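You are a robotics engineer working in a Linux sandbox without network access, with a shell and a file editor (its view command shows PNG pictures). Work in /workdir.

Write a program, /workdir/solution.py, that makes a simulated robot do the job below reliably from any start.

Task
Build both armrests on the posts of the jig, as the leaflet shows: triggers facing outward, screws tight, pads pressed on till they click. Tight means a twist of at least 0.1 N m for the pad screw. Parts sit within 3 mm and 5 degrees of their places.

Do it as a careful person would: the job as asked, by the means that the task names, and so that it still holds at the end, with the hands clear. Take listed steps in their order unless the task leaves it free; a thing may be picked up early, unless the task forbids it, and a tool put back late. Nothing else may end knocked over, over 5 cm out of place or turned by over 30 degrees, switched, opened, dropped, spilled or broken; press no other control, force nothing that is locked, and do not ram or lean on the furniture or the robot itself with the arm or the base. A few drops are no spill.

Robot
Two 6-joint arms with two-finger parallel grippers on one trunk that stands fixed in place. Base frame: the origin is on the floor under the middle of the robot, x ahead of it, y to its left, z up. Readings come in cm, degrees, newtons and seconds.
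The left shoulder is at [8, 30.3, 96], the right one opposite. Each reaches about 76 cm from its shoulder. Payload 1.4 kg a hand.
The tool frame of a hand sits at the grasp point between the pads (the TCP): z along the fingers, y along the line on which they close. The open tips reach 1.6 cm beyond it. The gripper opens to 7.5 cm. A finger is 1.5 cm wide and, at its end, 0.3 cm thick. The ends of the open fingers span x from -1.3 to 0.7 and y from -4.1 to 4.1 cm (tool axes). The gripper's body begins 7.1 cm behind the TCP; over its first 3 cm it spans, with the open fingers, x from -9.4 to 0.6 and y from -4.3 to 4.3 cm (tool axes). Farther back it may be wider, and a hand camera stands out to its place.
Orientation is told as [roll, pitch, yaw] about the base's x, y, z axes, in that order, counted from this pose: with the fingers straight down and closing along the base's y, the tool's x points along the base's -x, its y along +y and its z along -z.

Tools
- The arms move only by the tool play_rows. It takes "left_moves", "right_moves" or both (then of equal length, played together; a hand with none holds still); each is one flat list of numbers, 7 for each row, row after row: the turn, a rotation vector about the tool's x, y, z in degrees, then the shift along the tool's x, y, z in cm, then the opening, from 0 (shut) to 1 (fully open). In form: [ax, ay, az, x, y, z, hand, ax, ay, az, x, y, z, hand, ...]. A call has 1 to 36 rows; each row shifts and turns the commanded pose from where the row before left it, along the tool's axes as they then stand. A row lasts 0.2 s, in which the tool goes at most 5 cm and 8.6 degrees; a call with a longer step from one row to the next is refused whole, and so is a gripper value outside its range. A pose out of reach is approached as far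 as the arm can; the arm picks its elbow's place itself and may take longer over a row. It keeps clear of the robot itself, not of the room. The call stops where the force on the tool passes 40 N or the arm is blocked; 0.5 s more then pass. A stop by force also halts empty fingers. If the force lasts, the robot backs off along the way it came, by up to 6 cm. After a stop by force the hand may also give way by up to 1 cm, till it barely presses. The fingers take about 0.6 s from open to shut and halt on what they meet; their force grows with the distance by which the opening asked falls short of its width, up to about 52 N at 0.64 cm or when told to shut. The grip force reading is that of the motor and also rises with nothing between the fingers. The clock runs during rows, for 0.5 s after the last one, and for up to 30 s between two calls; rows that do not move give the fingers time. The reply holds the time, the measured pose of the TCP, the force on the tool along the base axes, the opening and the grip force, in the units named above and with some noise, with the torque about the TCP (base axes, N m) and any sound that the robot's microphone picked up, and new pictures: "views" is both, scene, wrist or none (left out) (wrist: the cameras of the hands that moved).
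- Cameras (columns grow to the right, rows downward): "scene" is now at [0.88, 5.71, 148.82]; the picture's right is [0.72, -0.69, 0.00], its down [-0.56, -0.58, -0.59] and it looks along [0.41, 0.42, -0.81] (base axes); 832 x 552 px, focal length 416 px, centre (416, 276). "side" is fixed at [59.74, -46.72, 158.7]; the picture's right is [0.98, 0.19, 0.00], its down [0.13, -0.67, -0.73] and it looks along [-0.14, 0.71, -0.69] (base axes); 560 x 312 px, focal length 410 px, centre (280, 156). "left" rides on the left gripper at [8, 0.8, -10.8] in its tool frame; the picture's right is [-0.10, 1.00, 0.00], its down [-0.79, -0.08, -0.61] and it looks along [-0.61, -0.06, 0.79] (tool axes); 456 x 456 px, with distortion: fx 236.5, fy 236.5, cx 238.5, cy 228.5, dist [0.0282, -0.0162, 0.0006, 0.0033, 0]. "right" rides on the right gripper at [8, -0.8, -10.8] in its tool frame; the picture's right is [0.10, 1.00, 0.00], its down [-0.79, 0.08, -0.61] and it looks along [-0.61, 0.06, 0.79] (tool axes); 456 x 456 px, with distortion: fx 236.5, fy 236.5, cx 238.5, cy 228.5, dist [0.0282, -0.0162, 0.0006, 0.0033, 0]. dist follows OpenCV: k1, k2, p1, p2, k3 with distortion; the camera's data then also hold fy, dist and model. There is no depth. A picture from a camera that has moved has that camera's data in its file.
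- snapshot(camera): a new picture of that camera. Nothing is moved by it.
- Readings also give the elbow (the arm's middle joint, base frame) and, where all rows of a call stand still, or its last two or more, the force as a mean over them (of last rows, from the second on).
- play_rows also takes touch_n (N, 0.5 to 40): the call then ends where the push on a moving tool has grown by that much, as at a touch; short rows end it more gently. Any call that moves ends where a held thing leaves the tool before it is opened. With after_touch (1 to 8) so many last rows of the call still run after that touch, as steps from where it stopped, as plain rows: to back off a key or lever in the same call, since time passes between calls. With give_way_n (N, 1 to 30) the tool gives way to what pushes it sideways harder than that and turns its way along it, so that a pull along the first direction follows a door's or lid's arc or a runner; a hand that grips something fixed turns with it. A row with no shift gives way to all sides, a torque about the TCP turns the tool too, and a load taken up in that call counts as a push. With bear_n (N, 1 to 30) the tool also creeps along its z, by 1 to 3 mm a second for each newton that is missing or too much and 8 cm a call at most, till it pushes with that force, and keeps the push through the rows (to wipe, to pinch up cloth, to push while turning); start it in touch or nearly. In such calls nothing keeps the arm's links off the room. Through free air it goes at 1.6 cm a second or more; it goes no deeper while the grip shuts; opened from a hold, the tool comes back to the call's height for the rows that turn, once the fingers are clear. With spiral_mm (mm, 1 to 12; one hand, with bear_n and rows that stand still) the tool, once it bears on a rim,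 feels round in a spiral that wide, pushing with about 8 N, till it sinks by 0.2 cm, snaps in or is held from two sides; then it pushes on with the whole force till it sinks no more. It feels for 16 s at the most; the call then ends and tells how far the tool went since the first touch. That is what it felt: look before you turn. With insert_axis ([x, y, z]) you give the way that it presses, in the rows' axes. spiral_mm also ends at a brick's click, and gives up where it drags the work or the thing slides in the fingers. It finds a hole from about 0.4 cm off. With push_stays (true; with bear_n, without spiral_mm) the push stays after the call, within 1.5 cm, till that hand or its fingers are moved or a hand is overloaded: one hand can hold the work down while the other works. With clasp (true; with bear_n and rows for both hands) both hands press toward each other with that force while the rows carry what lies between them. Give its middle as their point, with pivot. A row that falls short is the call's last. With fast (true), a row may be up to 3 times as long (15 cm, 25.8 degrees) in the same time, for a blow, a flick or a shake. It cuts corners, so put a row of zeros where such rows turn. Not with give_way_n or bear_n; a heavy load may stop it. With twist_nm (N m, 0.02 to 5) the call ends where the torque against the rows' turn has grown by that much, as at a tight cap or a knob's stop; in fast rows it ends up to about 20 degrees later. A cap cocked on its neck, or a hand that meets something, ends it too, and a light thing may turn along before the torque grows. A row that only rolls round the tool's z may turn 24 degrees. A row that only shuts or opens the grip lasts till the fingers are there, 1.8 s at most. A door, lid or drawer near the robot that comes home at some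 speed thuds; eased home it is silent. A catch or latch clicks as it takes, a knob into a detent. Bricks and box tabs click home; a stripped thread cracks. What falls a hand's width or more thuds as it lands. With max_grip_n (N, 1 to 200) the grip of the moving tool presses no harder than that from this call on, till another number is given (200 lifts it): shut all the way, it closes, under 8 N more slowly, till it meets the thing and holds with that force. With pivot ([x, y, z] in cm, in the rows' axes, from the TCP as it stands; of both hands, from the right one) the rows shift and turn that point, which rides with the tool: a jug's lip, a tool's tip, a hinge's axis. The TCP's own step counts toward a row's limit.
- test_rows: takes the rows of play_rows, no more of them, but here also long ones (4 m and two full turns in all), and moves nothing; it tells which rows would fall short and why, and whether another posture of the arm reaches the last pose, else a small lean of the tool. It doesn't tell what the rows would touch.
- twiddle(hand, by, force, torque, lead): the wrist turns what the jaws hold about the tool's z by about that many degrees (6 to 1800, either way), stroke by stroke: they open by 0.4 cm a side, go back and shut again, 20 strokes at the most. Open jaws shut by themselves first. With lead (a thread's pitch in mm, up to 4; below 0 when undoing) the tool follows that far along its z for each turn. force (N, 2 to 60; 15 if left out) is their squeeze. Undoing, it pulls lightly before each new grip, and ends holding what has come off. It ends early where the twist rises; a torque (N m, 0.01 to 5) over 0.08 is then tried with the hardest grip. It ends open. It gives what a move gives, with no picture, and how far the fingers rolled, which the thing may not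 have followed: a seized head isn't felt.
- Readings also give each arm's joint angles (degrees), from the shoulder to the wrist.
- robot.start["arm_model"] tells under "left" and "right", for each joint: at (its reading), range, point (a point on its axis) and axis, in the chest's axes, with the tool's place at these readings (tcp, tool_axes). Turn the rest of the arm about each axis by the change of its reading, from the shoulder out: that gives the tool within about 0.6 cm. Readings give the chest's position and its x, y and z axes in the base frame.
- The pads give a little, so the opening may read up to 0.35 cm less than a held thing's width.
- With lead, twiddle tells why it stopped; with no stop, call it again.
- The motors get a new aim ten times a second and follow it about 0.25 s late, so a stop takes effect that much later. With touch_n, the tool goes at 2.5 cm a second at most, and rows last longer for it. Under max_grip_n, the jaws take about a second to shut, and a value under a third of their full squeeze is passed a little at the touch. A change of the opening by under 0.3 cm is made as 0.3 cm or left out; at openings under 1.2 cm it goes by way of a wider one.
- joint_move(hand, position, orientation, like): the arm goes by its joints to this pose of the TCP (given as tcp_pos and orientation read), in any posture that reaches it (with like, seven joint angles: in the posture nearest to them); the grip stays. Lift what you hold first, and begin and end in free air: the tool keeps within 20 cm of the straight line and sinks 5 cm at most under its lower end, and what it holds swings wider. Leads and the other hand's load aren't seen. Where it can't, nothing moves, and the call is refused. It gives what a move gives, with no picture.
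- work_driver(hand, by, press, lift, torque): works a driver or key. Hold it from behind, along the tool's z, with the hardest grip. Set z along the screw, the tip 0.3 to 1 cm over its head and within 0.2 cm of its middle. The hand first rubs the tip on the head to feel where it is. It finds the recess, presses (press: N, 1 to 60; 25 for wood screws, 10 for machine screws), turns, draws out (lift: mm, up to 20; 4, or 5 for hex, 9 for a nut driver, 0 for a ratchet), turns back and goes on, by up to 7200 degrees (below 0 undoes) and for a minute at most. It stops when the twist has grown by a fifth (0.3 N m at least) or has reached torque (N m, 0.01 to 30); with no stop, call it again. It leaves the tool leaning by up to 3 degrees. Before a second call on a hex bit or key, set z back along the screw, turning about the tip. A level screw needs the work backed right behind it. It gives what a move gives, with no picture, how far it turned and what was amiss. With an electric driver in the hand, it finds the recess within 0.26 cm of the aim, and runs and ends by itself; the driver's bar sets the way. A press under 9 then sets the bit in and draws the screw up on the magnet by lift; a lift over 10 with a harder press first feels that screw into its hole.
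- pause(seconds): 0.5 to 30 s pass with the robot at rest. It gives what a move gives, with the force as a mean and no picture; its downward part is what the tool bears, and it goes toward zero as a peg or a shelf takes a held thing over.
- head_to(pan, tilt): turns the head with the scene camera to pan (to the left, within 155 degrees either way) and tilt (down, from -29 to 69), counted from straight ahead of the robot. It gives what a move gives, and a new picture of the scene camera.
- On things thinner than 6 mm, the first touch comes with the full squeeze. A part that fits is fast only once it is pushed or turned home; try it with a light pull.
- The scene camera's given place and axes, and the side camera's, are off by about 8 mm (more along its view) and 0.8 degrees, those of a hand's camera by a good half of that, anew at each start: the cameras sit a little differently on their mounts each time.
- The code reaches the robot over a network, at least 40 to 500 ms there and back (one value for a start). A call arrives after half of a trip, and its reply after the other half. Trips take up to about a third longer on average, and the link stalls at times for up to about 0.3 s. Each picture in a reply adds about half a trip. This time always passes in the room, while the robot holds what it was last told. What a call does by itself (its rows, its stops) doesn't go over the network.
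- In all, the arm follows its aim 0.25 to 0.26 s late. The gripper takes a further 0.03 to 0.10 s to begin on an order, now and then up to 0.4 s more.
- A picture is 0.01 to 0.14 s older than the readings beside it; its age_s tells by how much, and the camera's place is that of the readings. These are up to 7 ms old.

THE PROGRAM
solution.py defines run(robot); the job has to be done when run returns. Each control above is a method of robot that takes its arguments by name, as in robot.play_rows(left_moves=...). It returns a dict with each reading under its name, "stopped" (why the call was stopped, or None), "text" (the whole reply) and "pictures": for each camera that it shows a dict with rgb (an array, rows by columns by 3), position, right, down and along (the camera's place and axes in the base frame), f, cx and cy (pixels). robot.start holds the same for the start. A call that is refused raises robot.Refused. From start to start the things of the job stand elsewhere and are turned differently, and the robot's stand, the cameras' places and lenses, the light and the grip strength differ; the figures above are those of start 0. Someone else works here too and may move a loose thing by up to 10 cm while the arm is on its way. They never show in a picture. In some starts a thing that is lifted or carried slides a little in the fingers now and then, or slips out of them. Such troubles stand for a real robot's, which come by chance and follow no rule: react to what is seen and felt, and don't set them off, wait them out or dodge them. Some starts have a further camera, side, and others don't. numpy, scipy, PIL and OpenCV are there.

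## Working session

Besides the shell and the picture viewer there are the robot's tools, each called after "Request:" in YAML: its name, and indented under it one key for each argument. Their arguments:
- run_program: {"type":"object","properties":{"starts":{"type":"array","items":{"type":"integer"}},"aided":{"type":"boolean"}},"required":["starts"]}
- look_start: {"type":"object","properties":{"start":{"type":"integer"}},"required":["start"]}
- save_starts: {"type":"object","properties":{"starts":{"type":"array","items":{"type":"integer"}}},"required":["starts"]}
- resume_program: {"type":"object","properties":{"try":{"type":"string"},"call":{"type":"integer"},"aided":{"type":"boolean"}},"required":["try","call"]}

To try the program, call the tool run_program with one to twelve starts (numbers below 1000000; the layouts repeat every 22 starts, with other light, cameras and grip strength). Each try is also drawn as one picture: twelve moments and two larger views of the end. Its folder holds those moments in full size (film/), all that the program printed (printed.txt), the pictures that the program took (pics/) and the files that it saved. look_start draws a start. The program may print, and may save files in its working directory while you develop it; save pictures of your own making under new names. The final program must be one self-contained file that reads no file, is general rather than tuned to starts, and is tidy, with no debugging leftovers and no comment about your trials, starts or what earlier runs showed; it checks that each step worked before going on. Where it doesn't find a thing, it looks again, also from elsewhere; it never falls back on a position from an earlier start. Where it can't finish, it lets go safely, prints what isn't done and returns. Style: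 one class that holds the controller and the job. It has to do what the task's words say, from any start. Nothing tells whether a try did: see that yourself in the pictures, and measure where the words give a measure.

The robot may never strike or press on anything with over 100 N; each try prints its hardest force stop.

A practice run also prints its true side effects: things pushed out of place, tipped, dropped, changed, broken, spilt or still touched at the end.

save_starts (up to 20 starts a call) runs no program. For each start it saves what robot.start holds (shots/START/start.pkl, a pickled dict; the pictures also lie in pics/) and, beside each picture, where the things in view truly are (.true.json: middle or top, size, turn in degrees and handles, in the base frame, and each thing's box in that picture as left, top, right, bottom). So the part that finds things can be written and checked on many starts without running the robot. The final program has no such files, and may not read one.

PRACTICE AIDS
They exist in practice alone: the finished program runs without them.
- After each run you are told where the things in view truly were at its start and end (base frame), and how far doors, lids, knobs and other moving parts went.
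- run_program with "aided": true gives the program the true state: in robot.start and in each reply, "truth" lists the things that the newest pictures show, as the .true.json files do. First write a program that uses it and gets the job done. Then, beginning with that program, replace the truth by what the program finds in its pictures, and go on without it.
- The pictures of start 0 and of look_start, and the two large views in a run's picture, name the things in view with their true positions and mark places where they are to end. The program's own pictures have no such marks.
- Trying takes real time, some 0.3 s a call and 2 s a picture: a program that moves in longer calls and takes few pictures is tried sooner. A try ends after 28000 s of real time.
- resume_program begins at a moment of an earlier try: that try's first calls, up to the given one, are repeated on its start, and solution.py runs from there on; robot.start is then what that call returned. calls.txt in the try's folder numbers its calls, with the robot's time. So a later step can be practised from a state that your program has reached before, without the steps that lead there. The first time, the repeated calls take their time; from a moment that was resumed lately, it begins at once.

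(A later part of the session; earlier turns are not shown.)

View /workdir/v/b.png

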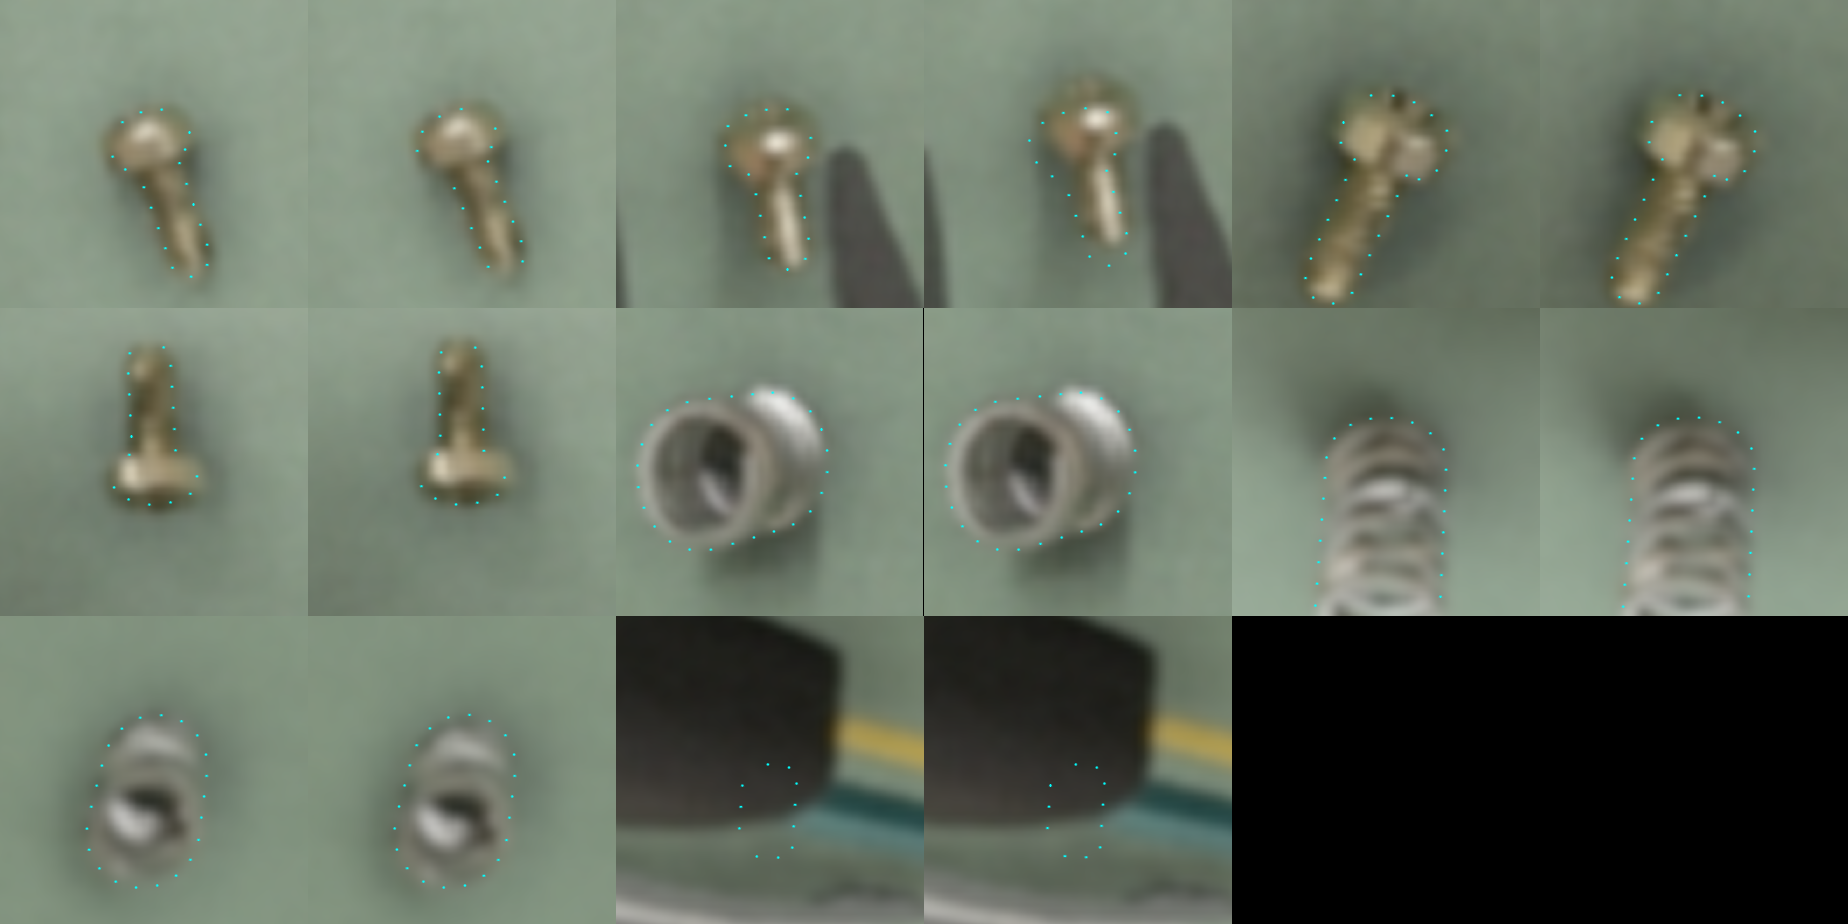

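```bash
cd /workdir; python3 - <<'E'
from dv import *
class R: start={}
D=Dev(R,'runs/030_start14/state_plate1.pkl')
for a in D.arms.values(): print(a.name,apply(a.mount@inv(a.given_mount),FINGERTIPS)-FINGERTIPS,to_step(a.mount@inv(a.given_mount)))
E
grep -h "measured" runs/02[6-9]_start14/notes.txt | head -0; cat x3.py | head -70
```

```text
left [-1.37  0.67  1.31] [-1.36  0.66  1.31 -0.47 -0.36 -0.41]
right [-0.02  0.03 -0.01] [-0.01  0.03 -0.01 -0.08 -0.1  -0.04]
from x1 import *
from t6 import jac
K=np.radians([80,80,80,10,10,10])
def txt(D): print([l for l in D.reply['text'].split('\n') if not l.startswith(('left_','right_','chest','head','time','right joints','left joints'))],D.reply['right_wrist_force'],D.reply['right_opening'])
def ff(q,p,f): 
    T=forward(-1,q);f=np.array(f,float);return jac(-1,q).T@np.r_[f,np.cross((apply(T,p)-T[:3,3])/100,f)]/K
def run(robot):
    D,L,R=setup(robot);R.offset[0]+=.3
    try:
        D.park(L)
        d=D.driver;G=pinch(0,0,11.5,0,56)
        T=d.pose@G
        D.travel(R,T@shift(z=-6));D.line(R,T);D.settle(R,T,tolerance=(.1,.1,.1,1,1,1));st(D,R,T,'at')
        D.jaws(R,0);D.play(R,[R.read]);st(D,R,T,'shut');R.held,R.grip=d,inv(D.tool(R))@d.pose
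        T0=R.read_pose.copy();com=apply(R.grip,[0,0,14])
        for k in range(1,9):
            q=inverse(-1,shift(z=k)@T0);way=np.sign(q-R.read)
            D.play(R,[q+ff(q,com,[0,0,3])+way*R.play],hold=2);print(k,R.read-q,R.read_pose[:3,3]-T0[:3,3],to_step(inv(T0)@R.read_pose)[3:],D.reply['right_wrist_force'])
            if R.read_pose[2,3]-T0[2,3]<k-2.5: return
        D.tell('held','driver',d.pose[:3,3],'right')
        S=flat(58,-8,15,75.2)@G
        D.travel(R,shift(z=10)@S);D.line(R,shift(z=1.2)@S);D.settle(R,shift(z=.5)@S,tolerance=(.1,.1,.1,1,1,1));D.tell('held','driver',d.pose[:3,3],'right')
        print('hover call',D.n,'aim-read',R.aim-R.read,ff(R.read,com,[0,0,1]))
        D.line(R,shift(z=-.5)@S,learn=0,step=.3);a0=R.read.copy();tip=R.grip[:3,3]
        for F in (0,4,8,12):
            D.play(R,[a0+ff(a0,tip,[0,0,-F])],hold=6,views='wrist' if F==12 else 'none');txt(D);st(D,R,S,'press %d'%F)
        D.play(R,[a0]);D.line(R,shift(z=.8)@S);D.settle(R,shift(z=.6)@S,tolerance=(.1,.1,.1,1,1,1))
        try: D.call('work_driver',hand='right',by=1800,press=10,lift=4);txt(D);st(D,R,S,'worked')
        except robot.Refused as e: print('refused',e)
    finally: D.save()
```

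```bash
cd /workdir; python3 - <<'E'
from dv import *
class R: start={}
import glob
for f in sorted(glob.glob('runs/*/state_setup.pkl'))+['runs/030_start14/state_plate1.pkl']:
  try:
    D=Dev(R,f)
    for a in D.arms.values(): print(f[5:17],a.name,a.mount[:3,3],a.given_mount[:3,3],to_step(inv(a.given_mount)@a.mount),a.offset,a.backlash[0].round(2))
  except Exception as e: print(f,e)
S=pickle.load(open('shots/14/start.pkl','rb'));D=Dev(type('R',(),dict(start=S)))
for a in D.arms.values(): print(a.mount[:3,3])
E
```

```text
021_start14/ left [  7.68   1.4  -11.07] [  8.95   0.9  -12.43] [ 0.61  0.14  1.82 -0.32  0.65 -0.02] [ 0.52  0.17  0.07 -0.25 -0.12 -0.59] 0.18
021_start14/ right [  7.95  -0.9  -10.64] [  7.94  -0.9  -10.65] [ 0.01 -0.01  0.   -0.11  0.08  0.01] [-1.02  0.56  0.17  1.74 -1.12 -0.57] 0.13
030_start14/ left [  7.68   1.4  -11.07] [  8.95   0.9  -12.43] [ 0.61  0.14  1.82 -0.32  0.65 -0.02] [ 0.52  0.17  0.07 -0.25 -0.12 -0.59] 0.18
030_start14/ right [  7.95  -0.9  -10.64] [  7.94  -0.9  -10.65] [ 0.01 -0.01  0.   -0.11  0.08  0.01] [-1.02  0.56  0.17  1.74 -1.12 -0.57] 0.13
[  7.97   0.76 -10.79]
[  7.95  -0.83 -10.79]
```

```bash
cd /workdir; ls shots | wc -l; cat > t47.py <<'E'
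from dv import *
def ff(view,mount,width,sig,reaches,slide):
    camera=body('block',mount,sigma=sig);own=Record(**{**vars(view),'camera':camera,'robot_parts':finger_bodies(None,width)})
    r=fit([(own,f) for f in own.robot_parts[:2]],[],reaches,slide);return camera,own,r
ims=[]
for n in sorted(map(int,os.listdir('shots')))[:22]:
    S=pickle.load(open(f'shots/{n}/start.pkl','rb'));D=Dev(type('R',(),dict(start=S)))
    for a in D.arms.values():
        c,o,r=ff(a.lens,a.mount,a.width,[0.3,0.3,0.6,0.3,0.3,0.3],(8,6,4,3,2,2),8)
        best=max((ff(a.lens,a.mount@shift(x,y,0),a.width,[0.3,0.3,0.6,0.3,0.3,0.3],(6,4,3,2,2),6) for x in (-.7,0,.7) for y in (-.7,0,.7)),key=lambda t:t[2][:,1].sum())
        s2=to_step(inv(a.mount)@world(best[0]))
        print(n,a.name[0],fmt(c.step),fmt(r[:,1]),'|',*( (fmt(s2),fmt(best[2][:,1])) if norm(s2[:3]-c.step[:3])>.2 else ()))
E
time python3 t47.py
```

```text
22
0 l [0.28 0.30 0.46 0.03 0.12 0.03] [1.00 1.00] |
0 r [-0.06 0.04 -0.31 0.09 0.17 0.37] [1.00 1.00] |
1 l [0.04 -0.19 -0.30 0.03 0.01 -0.05] [1.00 0.98] |
1 r [-0.22 0.28 -0.48 0.23 -0.13 0.01] [0.98 0.94] |
2 l [0.22 0.07 -0.07 0.26 0.08 -0.17] [1.00 1.00] |
2 r [0.25 0.01 -0.15 0.11 0.22 0.33] [1.00 0.94] |
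3 l [0.29 0.30 -0.96 0.11 0.07 0.18] [1.00 1.00] |
3 r [0.11 0.33 -0.01 0.07 0.08 -0.05] [0.98 0.98] |
4 l [0.09 0.31 -1.35 -0.10 0.05 0.04] [1.00 0.98] |
4 r [0.28 -0.06 0.80 -0.07 0.19 -0.20] [1.00 0.95] | [0.11 -0.02 0.05 -0.06 0.07 -0.21] [0.96 0.47]
5 l [0.35 0.10 -0.52 0.05 0.11 0.08] [0.98 0.98] |
5 r [-0.24 0.25 0.35 -0.08 -0.06 -0.38] [0.98 0.98] |
6 l [-0.33 0.08 -0.86 0.08 -0.04 0.26] [0.92 1.00] |
6 r [0.06 0.34 0.34 0.06 0.14 -0.29] [1.00 0.85] |
7 l [-0.12 -0.22 1.19 -0.08 0.04 0.01] [0.87 0.95] |
7 r [-0.22 0.16 -0.71 0.12 -0.03 -0.01] [0.98 0.96] |
8 l [0.42 0.07 -0.29 -0.16 0.11 -0.25] [0.78 0.31] | [0.66 0.02 0.60 -0.04 -0.03 -0.31] [0.85 1.00]
8 r [-0.23 -0.24 -0.11 0.08 -0.00 -0.17] [1.00 0.87] |
9 l [-0.31 -0.03 0.25 0.06 0.03 0.08] [1.00 0.87] |
9 r [-0.22 -0.15 -0.20 0.15 -0.03 -0.16] [1.00 0.96] |
10 l [-0.30 0.08 -0.59 0.18 -0.06 0.32] [0.96 0.96] |
10 r [-0.12 0.19 -0.58 0.09 -0.17 -0.27] [0.98 0.92] |
11 l [0.33 0.33 0.63 0.08 0.20 0.44] [1.00 0.91] |
11 r [0.02 0.33 0.12 0.08 0.02 0.08] [0.66 0.60] | [-0.00 0.65 0.05 0.07 0.02 0.06] [1.00 0.94]
12 l [0.40 -0.10 -0.24 0.23 0.07 0.18] [0.98 0.92] |
12 r [0.05 -0.19 0.78 0.10 -0.04 -0.02] [0.84 0.95] |
13 l [0.01 0.04 -0.50 0.04 0.06 0.01] [1.00 1.00] |
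13 r [-0.01 -0.32 0.35 -0.10 0.01 0.19] [0.96 0.95] |
14 l [0.31 0.24 -0.80 0.08 0.13 0.13] [0.47 0.31] | [0.96 0.43 0.20 -0.11 0.10 0.08] [0.98 0.98]
14 r [-0.02 -0.07 0.04 0.14 0.12 0.13] [1.00 0.96] |
15 l [0.10 -0.03 0.85 0.11 0.15 0.23] [0.98 0.91] |
15 r [-0.26 -0.34 1.27 0.14 0.14 0.28] [0.98 0.89] | [-0.55 -0.33 0.48 -0.00 0.22 -0.06] [0.96 0.62]
16 l [0.18 0.03 -0.18 -0.09 0.23 0.29] [0.86 0.96] |
16 r [-0.13 0.51 0.40 0.06 0.04 0.07] [0.98 0.89] |
17 l [0.23 0.00 -0.46 -0.02 0.15 0.13] [0.98 0.96] |
17 r [-0.11 0.12 -0.02 -0.01 0.02 -0.27] [1.00 1.00] |
18 l [0.17 0.31 -0.19 0.03 0.14 0.26] [0.98 1.00] |
18 r [0.10 0.21 0.02 -0.07 0.11 0.22] [1.00 1.00] |
19 l [-0.25 0.02 -0.24 0.19 -0.11 -0.06] [1.00 0.96] |
19 r [-0.22 -0.42 -0.10 0.18 0.00 0.01] [0.96 0.98] |
20 l [0.29 0.25 -0.40 -0.00 0.04 -0.24] [0.98 1.00] |
20 r [0.62 0.05 -0.10 0.05 0.19 0.08] [1.00 0.96] |
21 l [0.30 -0.11 0.13 0.14 0.14 0.32] [1.00 1.00] |
21 r [0.04 0.65 -1.36 0.02 0.05 -0.04] [0.98 0.98] |
real	0m10.895s
user	0m10.878s
sys	0m0.118s
```

```bash
cd /workdir; python3 - <<'E'
def sub(p,a,b,n=1):
    s=open(p).read();assert a in s,(p,a);open(p,'w').write(s.replace(a,b))
def between(p,a,b,new):
    s=open(p).read();i=s.index(a);j=s.index(b,i) if b else len(s);open(p,'w').write(s[:i]+new+s[j:])
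open('ed.py','w').write('''def sub(p,a,b):
    p='/workdir/src/'+p;s=open(p).read();assert a in s,(p,a);open(p,'w').write(s.replace(a,b))
def between(p,a,b,new):
    p='/workdir/src/'+p;s=open(p).read();i=s.index(a);j=s.index(b,i) if b else len(s);open(p,'w').write(s[:i]+new+s[j:])
''')
from ed import *
between('b3_vision.py','def edge_profiles(','    offsets = np.arange(strength.shape[1])','''def edge_profiles(image, uv, normals, reach):
    """Edge strength along each normal, in steps of half a pixel from -reach to reach."""
    offsets = np.arange(-2 * reach - 1, 2 * reach + 2) / 2
    lines = uv[:, None] + normals[:, None] * offsets[:, None]
    across = normals[:, None, ::-1] * [1, -1]
    colours = sum(cv2.remap(image, (lines + side * across).astype(np.float32), None, cv2.INTER_LINEAR,
                            borderMode=cv2.BORDER_REPLICATE) for side in (-0.8, 0, 0.8)) / 3
    change = colours[:, 2:] - colours[:, :-2]
    return 4 * abs(change) if image.ndim == 2 else norm(change) / (colours.mean((1, 2))[:, None] + 30)


def edge_strength(view, item, uv, normals, reach):
    """Shiny things go by their tint where they lie on the mat, and elsewhere by their outermost edge."""
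    if item.kind not in SHINY:
        return edge_profiles(view.image, uv, normals, reach)
    if world(item)[2, 3] < TABLE + 0.62 and item.loose:
        return edge_profiles(view.tint, uv, normals, reach)
    wide = edge_profiles(view.image, uv, normals, reach + 3)
    peaks = np.where((wide >= np.roll(wide, 1, 1)) & (wide >= np.roll(wide, -1, 1)), wide, 0)
    outer = np.max([np.roll(peaks, -k, 1) for k in range(3, 7)], 0)
    return (wide * np.where(outer > np.maximum(0.05, 0.3 * wide), 0.15, 1))[:, 6:-6]


def find_edges(view, item, uv, normals, reach, slide):
    """Offsets along the normals to the nearest clear edges, and their weights. Slide lets the outline move as a whole first."""
    strength = edge_strength(view, item, uv, normals, reach + slide)
''')
sub('b3_vision.py',"find_edges(view, uv, normals, reach, slide * (stage == 0), item.kind in SHINY)","find_edges(view, item, uv, normals, reach, slide * (stage == 0))")
sub('b4_detect.py','''    return loosened(kind, pose, [spread, spread, 0.04, 0.15, 0.15, turn], shift(*pose[:3, 3]))''','''    part = loosened(kind, pose, [spread, spread, 0.04, 0.15, 0.15, turn], shift(*pose[:3, 3]))
    part.loose = True
    return part''')
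between('c_motion.py',"        if not reply['stopped']:\n            short","    def line_joints(","""        arm.last_move = Record(way=way * (not reply['stopped']), goal=last, friction=friction)
        self.learn(arm, learn, widen)
        return reply

    def learn(self, arm, share=0.8, widen=0.5):
        \"\"\"Make up for a share of the last move's miss from now on; widen is the part of it that is put down to friction.\"\"\"
        move = arm.last_move
        short = share * move.way * (move.goal - self.joints(arm))
        wider = np.clip(arm.friction * (1 + widen * ~WRIST * short / move.friction), 0.7, 1.4) / arm.friction
        arm.friction = arm.friction * wider
        arm.aim = arm.aim - move.way * (short - (wider - 1) * move.friction)

""")
sub('c_motion.py','''exert. Learn is the share of the miss that is made up for
        from now on, and widen the part of that which is put down to friction."""''','''exert."""''')
sub('c_motion.py',"def settle(self, arm, goal, point, low, high, tolerance=0.04, tries=10):","def settle(self, arm, goal, point, low, high, tolerance=0.05, tries=10, turn=1.2):")
sub('c_motion.py',"(high - low) / 2, 1.2, 1.2, 1.2])","(high - low) / 2, 1.2, 1.2, turn])")
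sub('c_motion.py',"""            turn = Rotation.from_matrix(goal[:3, :3] @ pose[:3, :3].T).as_rotvec(degrees=True)
            return np.r_[miss[:2] - miss[2] * arc[:2] / arc[2], miss[2], turn] / tolerances""","""            lean = Rotation.from_matrix(goal[:3, :3] @ pose[:3, :3].T).as_rotvec(degrees=True)
            return np.r_[miss[:2] - miss[2] * arc[:2] / arc[2], miss[2], lean] / tolerances""")
between('c_motion.py','    def dip(','    def jaws(','''    def dip(self, arm, point, depth):
        """Lower a point of the tool with the shoulder joint alone; returns how far it went."""
        before, turn = apply(self.tool(arm), point)[2], -depth / self.shoulder_arc(arm, point)[2]
        self.drive(arm, self.joints(arm) + np.outer([0.33, 0.67, 1], [0, turn, 0, 0, 0, 0]), learn=0, shake=False)
        return before - apply(self.tool(arm), point)[2]

    def probe(self, arm, point, depth, clear):
        """Lower a point of the tool by depth, or till it rests on something and the wrist yields. The first part of the way is clear."""
        sunk, extra, wrist = 0, 0, arm.read[3]
        for _ in range(7):
            sunk += self.dip(arm, point, depth - sunk + extra)
            self.note('  probe', depth, sunk, extra, arm.read[3] - wrist, arm.friction[1])
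            if extra == 0 and not clear < sunk < depth:
                self.learn(arm)
            else:
                extra += 0.2
            if sunk > depth - 0.1 or extra > 0.9 or sunk > clear and abs(arm.read[3] - wrist) > 0.22:
                return

    def hoist(self, arm, point, height):
        for _ in range(5):
            if height > 0.12:
                height += self.dip(arm, point, -height)
                self.learn(arm)

''')
sub('d_look.py','''            camera = body('block', arm.given_mount, sigma=[0.3, 0.3, 0.6, 0.3, 0.3, 0.3])
''','')
between('d_look.py',"                if len(fingers) < 8:","                jig = self.sight_jig(view)","""                if len(fingers) < 4:
                    fingers.append((view, arm.width))
                    self.place_camera(arm, fingers)
""")
sub('d_look.py',"    def sight_jig(",'''    def place_camera(self, arm, pictures):
        """Find where a hand's camera sits from pictures of its fingers, given as (view, opening)."""
        results = []
        for x, y in sorted(itertools.product((0, -0.6, 0.6), repeat=2), key=norm):
            camera = body('block', arm.given_mount @ shift(x, y), sigma=[0.4, 0.4, 0.7, 0.3, 0.3, 0.3])
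            views = [Record(**{**vars(view), 'camera': camera, 'robot_parts': finger_bodies(None, width)}) for view, width in pictures]
            share = fit([(view, finger) for view in views for finger in view.robot_parts[:2]], [], (6, 4, 3, 2, 2), 6)[:, 1].mean()
            results.append((share, world(camera)))
            if share > 0.9:
                break
        arm.given_mount = max(results, key=first)[1]
        self.note('camera', len(results), max(results, key=first)[0], arm.given_mount[:3, 3])

    def sight_jig(''')
between('f_job.py','    def insert(','    def inspect(','''    def miss(self, arm, seat):
        """Where the leading point of the held part is, counted from its place."""
        mark = PARTS[arm.held.kind].marks[0]
        return apply(inv(seat.host.pose) @ self.tool(arm) @ arm.grip, mark) - apply(seat.offset, mark)

    def over(self, arm, seat, height, aside=(0, 0)):
        """The tool pose that holds the part over its seat."""
        return seat.host.pose @ shift(*aside, height) @ seat.offset @ inv(arm.grip)

    def tip(self, arm):
        return apply(arm.grip, PARTS[arm.held.kind].marks[0])

    def hover(self, arm, seat, height, aside=(0, 0), highest=0.7):
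        """Bring the held part, by eye, to where a dip of the shoulder lands it at this height over its seat."""
        part = PARTS[arm.held.kind]
        for _ in range(4):
            self.settle(arm, self.over(arm, seat, height, aside), self.tip(arm), 0.12, highest, part.aim, 4, part.turn)
            self.measure(arm, seat.host)
            self.note('hover', self.miss(arm, seat), to_step(inv(seat.host.pose @ seat.offset) @ arm.held.pose)[3:])
            if self.settle(arm, self.over(arm, seat, height, aside), self.tip(arm), 0.05, highest + 0.2, 1.25 * part.aim, 0, 1.5 * part.turn):
                return

    def enter(self, arm, seat):
        """Feel the held part into the mouth of its seat."""
        part = PARTS[arm.held.kind]
        self.travel(arm, self.over(arm, seat, part.entry + 1.5))
        self.check_grip(arm)
        self.post_observer(arm, arm.held)
        self.measure(arm, seat.host)
        self.line(arm, self.over(arm, seat, part.entry + 0.7))
        for aside in SEARCH:
            self.hover(arm, seat, part.mouth, aside, 0.7 + part.entry - part.mouth, 0.12 + part.entry - part.mouth)
            height = self.miss(arm, seat)[2]
            self.probe(arm, self.tip(arm), height - part.mouth + 0.33, height - part.entry - 0.1)
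            self.note('probed', self.miss(arm, seat))
            if self.miss(arm, seat)[2] < part.mouth - 0.16:
                return
            self.hoist(arm, self.tip(arm), part.entry + 0.45 - self.miss(arm, seat)[2])
        raise Trouble('the %s does not go in' % arm.held.kind)

    def insert(self, arm, move):
        thing, seat = arm.held, move.seat
        self.enter(arm, seat)
        if thing.kind == 'column':
            for _ in range(12):
                height = self.miss(arm, seat)[2]
                self.line(arm, self.over(arm, seat, max(height - 1, -0.2)), step=0.3, learn=0.3 * (height > 1), push=(self.tip(arm), [0, 0, -0.5]))
                if self.miss(arm, seat)[2] > height - 0.05:
                    break
        elif thing.kind == 'plate':
            for _ in range(4):
                self.hoist(arm, self.tip(arm), 0.3 - self.miss(arm, seat)[2])
                self.hover(arm, seat, 0, highest=0.5)
                self.probe(arm, self.tip(arm), self.miss(arm, seat)[2] + 0.05, self.miss(arm, seat)[2] - 0.2)
                self.measure(arm, seat.host)
                self.note('laid', self.misfit(thing, seat))
                if self.misfit(thing, seat)[0] < 0.08:
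                    break
        elif self.miss(arm, seat)[2] > move.release + 0.1:
            self.probe(arm, self.tip(arm), self.miss(arm, seat)[2] - move.release, 0)
        self.note('down', self.miss(arm, seat))
        self.checkpoint('held')
        self.release(arm, [0, 0, 3.5])
        thing.pose, thing.loose = seat.host.pose @ shift(z=PARTS[thing.kind].stand) @ seat.offset, False

    def misfit(self, thing, seat):
        """How far the marks of a part lie beside their places at the most, and how far over them."""
        marks = PARTS[thing.kind].marks
        misses = apply(inv(seat.host.pose) @ thing.pose, marks) - apply(seat.offset, marks)
        return np.array([norm(misses[:, :2]).max(), misses[:, 2].max()])

''')
sub('f_job.py',"def hover(self, arm, seat, height, aside=(0, 0), highest=0.7):","def hover(self, arm, seat, height, aside=(0, 0), highest=0.7, lowest=0.12):")
sub('f_job.py',"self.tip(arm), 0.12, highest, part.aim","self.tip(arm), lowest, highest, part.aim")
sub('f_job.py',"self.tip(arm), 0.05, highest + 0.2","self.tip(arm), lowest - 0.07, highest + 0.2")
sub('f_job.py',"""        self.check_grip(arm, move.width)

    def check_grip(self, arm, width):
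        if abs(arm.width - width + 0.1) > 0.4:""","""        self.check_grip(arm)

    def check_grip(self, arm):
        if abs(arm.width - arm.grip_width + 0.1) > 0.4:""")
sub('f_job.py',"        arm.held, arm.grip = thing, from_step(miss * [1, 0, 1, 0, 1, 0]) @ inv(move.grasp)","        arm.held, arm.grip, arm.grip_width = thing, from_step(miss * [1, 0, 1, 0, 1, 0]) @ inv(move.grasp), move.width")
sub('f_job.py',"        self.dip(arm, FINGERTIPS, 0.5)\n","        height = apply(self.tool(arm), FINGERTIPS)[2] - apply(goal, FINGERTIPS)[2]\n        self.probe(arm, FINGERTIPS, height + 0.1, height - 0.2)\n")
between('b1_shapes.py','# Of each part:','def grasp_set','''def facts(count, middle, marks, entry, mouth=None, stand=0, aim=0.05, turn=1.2, weight=0, squeeze=30, distance=19):
    """What is known of a kind of part.

    marks: the points that must come to their places, the leading one first
    entry, mouth, stand: heights over its seat at which it can first touch, meets its hole, and comes to rest
    aim, turn: how truly it has to be held there (cm, degrees)
    weight, squeeze: in newtons
    distance: from how far a hand's camera sees it best"""
    mouth = mouth or entry
    return Record(**locals())


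PARTS = {
    'column': facts(2, [0, 0, 5], [[0, 0, 0], [0, 0, 3]], 6.0, aim=0.07, weight=0.8, squeeze=200, distance=25),
    'trigger': facts(2, [0, 0, 0.7], [[-1.35, 0, 0], [-2.4, 0, 0], [0.5, 0, 0]], 1.62, aim=0.045, turn=0.8),
    'spring': facts(2, [0, 0, 0.9], [[0, 0, 0], [0, 0, 0.5]], 1.03, turn=5, squeeze=20),
    'plate': facts(2, [0, 0, 0.3], [[0, 0, 0.2], [0, 3.6, 0.2], [0, -3.6, 0.2]], 0.77, turn=0.5, weight=0.6, squeeze=40, distance=22),
    'screw': facts(4, [0, 0, -0.4], [[0, 0, -1.4], [0, 0, -0.8]], 1.4, 1.17, 0.68, turn=5, distance=18),
    'pad': facts(2, [0, 0, 1.3], [[0, 0, 0], [0, 7, 0], [0, -7, 0]], 1.2, aim=0.06, turn=0.5, weight=1.0, squeeze=40, distance=28),
    'driver': facts(1, [0, 0, 15], [[0, 0, 0], [0, 0, 4]], 6.5, turn=3, weight=4.0, squeeze=200, distance=26),
}


''')
sub('b1_shapes.py',"0.95, 0, 0.9)","0.95, 0, 0.78)")
sub('b1_shapes.py',"SEARCH = [(0, 0)] * 2 + [(r * np.cos(a), r * np.sin(a)) for r, a in zip(0.04 * np.sqrt(np.arange(2, 16)), 2.4 * np.arange(14))]","SEARCH = [(0, 0)] * 3 + [(r * np.cos(a), r * np.sin(a)) for r, a in zip(0.04 * np.sqrt(np.arange(2, 16)), 2.4 * np.arange(14))]")
E
cat > x5.py <<'E'
from devb import *
import cfg
def run(robot):
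    D=Dev(robot,cfg.state)
    try:
        post=D.posts[0];[setattr(t,'score',0) for t in D.loose('screw') if t.pose[0,3]>60]
        for k,hole in enumerate((-3.6,3.6)):
            post.hole=hole
            thing,seat=D.mount('screw',D.seats('screw',post));post.parts['screw',hole]=thing
            D.tell('screw',thing.pose[:3,3],'left');D.checkpoint('screw'+str(k))
    except Exception: D.note(traceback.format_exc()[-500:]);D.checkpoint('fail')
    finally: D.save()
E
sed -i 's/from x7/from x5/' solution.py; python3 t41.py | tail -3
```

```text
[42 13 74] left 3.79 True [32 36 114 13 118 56] [6.88 50 77 46 45 100] tilts 33.00 45.20 0.25
[38 -13 74] right 3.48 True [38 63 68 68 100 -29] [35 43 88 -4.80 69 -14] tilts 21.00 56.74 0.26
no grasp brings the screw to its place
```

Request:
resume_program:
  try: "030_start14"
  call: 402
  aided: true

```text
start 14: the program ran to its end; ended at 918 s after 3 calls; force stops 0; side effects: none; picture: runs/036_start14/film.png
truly, at the start (base frame, cm): arm column middle [54.2, 31.7, 78.2], turned -125.0 degrees; height trigger middle [42.3, 20.0, 74.8], turned -30.0 degrees; trigger spring middle [31.6, 13.2, 74.9], turned 105.0 degrees; pad plate middle [57.7, 21.4, 74.5], turned -102.0 degrees; arm column middle [57.4, -16.2, 78.2], turned 69.0 degrees; height trigger middle [43.8, -16.8, 74.8], turned 89.0 degrees; trigger spring middle [41.7, -26.1, 74.9], turned -49.0 degrees; pad plate middle [54.7, -25.4, 74.5], turned -86.0 degrees; pad screw middle [66.5, 13.4, 74.4], turned -91.0 degrees; pad screw middle [43.6, 14.0, 74.4], turned 78.0 degrees; arm pad middle [55.8, 49.9, 75.4], turned -115.0 degrees; pad screw middle [38.6, -12.0, 74.4], turned -152.0 degrees; arm pad middle [40.0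, -36.8, 75.4], turned 82.0 degrees; short gas lift middle [36.6, 76.5, 84.1], turned -90.0 degrees; edge strip middle [54.1, -44.0, 74.4], turned -90.0 degrees; back slat middle [55.6, -49.0, 75.4], turned 0.0 degrees
truly, at the end (base frame, cm): arm column middle [55.6, -5.0, 81.7], turned -91.0 degrees; height trigger middle [55.6, -6.4, 85.1], turned -90.0 degrees; pad plate middle [55.7, 9.0, 86.4], turned -89.0 degrees; arm column middle [55.6, 9.0, 81.7], turned 90.0 degrees; height trigger middle [55.6, 10.3, 85.1], turned 91.0 degrees; pad plate middle [55.7, -5.1, 86.4], turned -90.0 degrees; pad screw middle [43.6, 14.0, 74.4], turned 78.0 degrees; arm pad middle [55.8, 49.9, 75.4], turned -115.0 degrees; arm pad middle [40.0, -36.8, 75.4], turned 82.0 degrees; electric cross screwdriver middle [70.0, -13.8, 89.9], turned -90.0 degrees; leaflet middle [83.1, 18.0, 87.3], turned -82.0 degrees
truly, parts that move: way bar (green end pushed in: it drives in; red: o slides from -5 (shut) to 5 (open) mm: 5 at the start, 5 to 5 on the way, 5 at the end
```

```bash
cd /workdir; ./nt.sh 036 'settle|measured' 150
```

```text
404 move screw left 4.47 True [44 41 124 0.91 123 -115] [22 42 80 17 91 2.09]
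405 pre-grasp 18.00 0.44 [0.06 0.12 0.00 -0.00 0.00 0.06] [-0.08 0.07 -0.04 -0.03 -0.04 -0.01]
405 Traceback (most recent call last):
  File "/workdir/x5.py", line 9, in run
    thing,seat=D.mount('screw',D.seats('screw',post));post.parts['screw',hole]=thing
               ~~~~~~~^^^^^^^^^^^^^^^^^^^^^^^^^^^^^^^
  File "/tmp/SRC.py", line 1582, in mount
    self.pick(thing, move)
    ~~~~~~~~~^^^^^^^^^^^^^
  File "/tmp/SRC.py", line 1413, in pick
    raise Trouble('the %s is no longer where it was' % kind)
devb.Trouble: the screw is no longer where it was

405 CHECKPOINT fail t=918 real=11
405 END t=918 real=11 cpu=2
```

```bash
cd /workdir && wc -l src/* && cat devb.py x5.py cfg.py ed.py nt.sh && ls runs | tail -5
```

```text
  200 src/a_geo.py
  102 src/b1_shapes.py
   87 src/b2_models.py
  240 src/b3_vision.py
  135 src/b4_detect.py
  281 src/c_motion.py
  272 src/d_look.py
   62 src/e_plan.py
  225 src/f_job.py
 1604 total
import pickle,sys,glob,os,traceback,time
SRC=''.join(open(f).read() for f in sorted(glob.glob('/workdir/src/*.py')))
open('/tmp/SRC.py','w').write(SRC)
exec(compile(SRC,'/tmp/SRC.py','exec'))
np.set_printoptions(precision=2,suppress=True,linewidth=220)
KIND={'arm column':'column','height trigger':'trigger','trigger spring':'spring','pad plate':'plate','pad screw':'screw','arm pad':'pad','electric cross screwdriver':'driver'}
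def overlay(view,items,others=None,box=None,sc=2,gam=.75):
    rgb=np.clip(view.rgb,0,255)
    if box is None: box=(0,0,rgb.shape[1],rgb.shape[0])
    x0,y0,x1,y1=box
    im=cv2.warpAffine(rgb,np.array([[sc,0,-x0*sc],[0,sc,-y0*sc]],float),(int((x1-x0)*sc),int((y1-y0)*sc)),flags=cv2.INTER_CUBIC)
    im=(255*(np.clip(im[...,::-1],0,255)/255.)**gam).astype(np.uint8).copy()
    for it in items:
        p,n,uv,_=outline_points(view,it,items if others is None else others)
        for u,nn in zip((uv-[x0,y0])*sc,n): cv2.circle(im,tuple(int(x) for x in np.round(u*16)),10,(255,255,0),-1,cv2.LINE_AA,4)
    return im
def around(view,p,half): 
    u=project(view,np.array(p,float));return (u[0]-half,u[1]-half,u[0]+half,u[1]+half)
def fmt(a):
    if isinstance(a,np.ndarray): return '['+' '.join('%.2f'%x if abs(x)<10 else '%.0f'%x for x in a.ravel())+']'
    return '%.2f'%a if isinstance(a,(float,np.floating)) else str(a)
class Dev(ArmrestBuilder):
    def __init__(s,robot,state=None):
        s.log=[('start',{},dict(robot.start),{})];s.marks=[];s.out=open('notes.txt','w',buffering=1);s.t0=time.time()
        if state is None: s.n=0;super().__init__(robot)
        else: vars(s).update(pickle.load(open(state,'rb')));s.robot=robot;s.reply=robot.start;s.log*=s.n+1;[vars(a).setdefault('lens',make_view(pickle.load(open('/workdir/shots/14/start.pkl','rb'))['pictures'][a.name],None,[])) for a in s.arms.values()];[vars(a).setdefault('friction',np.ones(6)) for a in s.arms.values()]
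    def checkpoint(s,tag):
        pickle.dump({k:v for k,v in vars(s).items() if k not in('robot','log','marks','out','t0','reply')},open('state_%s.pkl'%tag,'wb'));s.note('CHECKPOINT',tag,'t=%.0f real=%.0f'%(s.reply['time_s'],time.time()-s.t0))
    def note(s,*a,pictures=()):
        print(s.n,*map(fmt,a),file=s.out)
        for k,(v,items) in enumerate(pictures):
            it=[i for i in items if i.kind not in('jig','finger')][-1] if any(i.kind not in('jig','finger') for i in items) else items[0]
            c=apply(world(it),PARTS[it.kind].marks[0] if it.kind in PARTS else [0,0,0]);half=dict(pad=170,plate=130,column=130,driver=90,trigger=70).get(it.kind,48)
            cv2.imwrite('o%03d_%s_%d.jpg'%(s.n,a[0].split()[0],k),overlay(v,items,box=around(v,c,half),sc=230/half,gam=.7),[1,92])
    def call(s,control,**k):
        d=super().call(control,**k);s.n+=1
        s.log.append((control,k,dict(d),{h:dict(q=s.joints(a),aim=a.aim.copy(),read=a.read.copy(),slack=a.slack.copy(),width=a.width,mount=a.mount,held=a.held and a.held.kind,grip=a.grip,base=a.base,offset=a.offset) for h,a in s.arms.items()}))
        extra=[l for l in d['text'].split('\n') if 'sound' in l.lower() or 'click' in l.lower() or 'heard' in l.lower()]
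        if d.get('stopped') or extra: s.note('!! stopped',d.get('stopped'),extra)
        return d
    def play(s,arm,aims,**k):
        d=super().play(arm,aims,**k);s.log[-1][3][arm.name]['aim']=arm.aim.copy();return d
    def mark(s,*tag): s.marks.append((len(s.log)-1,*tag))
    def save(s): pickle.dump(s.log,open('log.pkl','wb'));s.note('END t=%.0f real=%.0f cpu=%.0f'%(s.reply['time_s'],time.time()-s.t0,time.process_time()))
    def tell(s,kind,near,cam='scene'):
        d=s.call('snapshot',camera=cam)
        T=[t for t in d.get('truth',[]) if KIND.get(t['name'])==kind and norm(np.array(t['centre'][:2])-near[:2])<9]
        s.note('TRUTH',kind,[(t['centre'],t['yaw'],t['tilt'],{k:v for k,v in t.items() if k not in('name','centre','size','yaw','tilt','foot_top_z')}) for t in T]);return T
from devb import *
import cfg
def run(robot):
    D=Dev(robot,cfg.state)
    try:
        post=D.posts[0];[setattr(t,'score',0) for t in D.loose('screw') if t.pose[0,3]>60]
        for k,hole in enumerate((-3.6,3.6)):
            post.hole=hole
            thing,seat=D.mount('screw',D.seats('screw',post));post.parts['screw',hole]=thing
            D.tell('screw',thing.pose[:3,3],'left');D.checkpoint('screw'+str(k))
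    except Exception: D.note(traceback.format_exc()[-500:]);D.checkpoint('fail')
    finally: D.save()
state='/workdir/runs/030_start14/state_plate1.pkl'
def sub(p,a,b):
    p='/workdir/src/'+p;s=open(p).read();assert a in s,(p,a);open(p,'w').write(s.replace(a,b))
def between(p,a,b,new):
    p='/workdir/src/'+p;s=open(p).read();i=s.index(a);j=s.index(b,i) if b else len(s);open(p,'w').write(s[:i]+new+s[j:])
#!/bin/bash
# nt.sh run [grep -v pattern] [width]
d=$(ls -d runs/$1* | tail -1); grep -vE "${2:-^$}" $d/notes.txt | cut -c1-${3:-170}
032_start14
033_start14
034_start14
035_start14
036_start14
```

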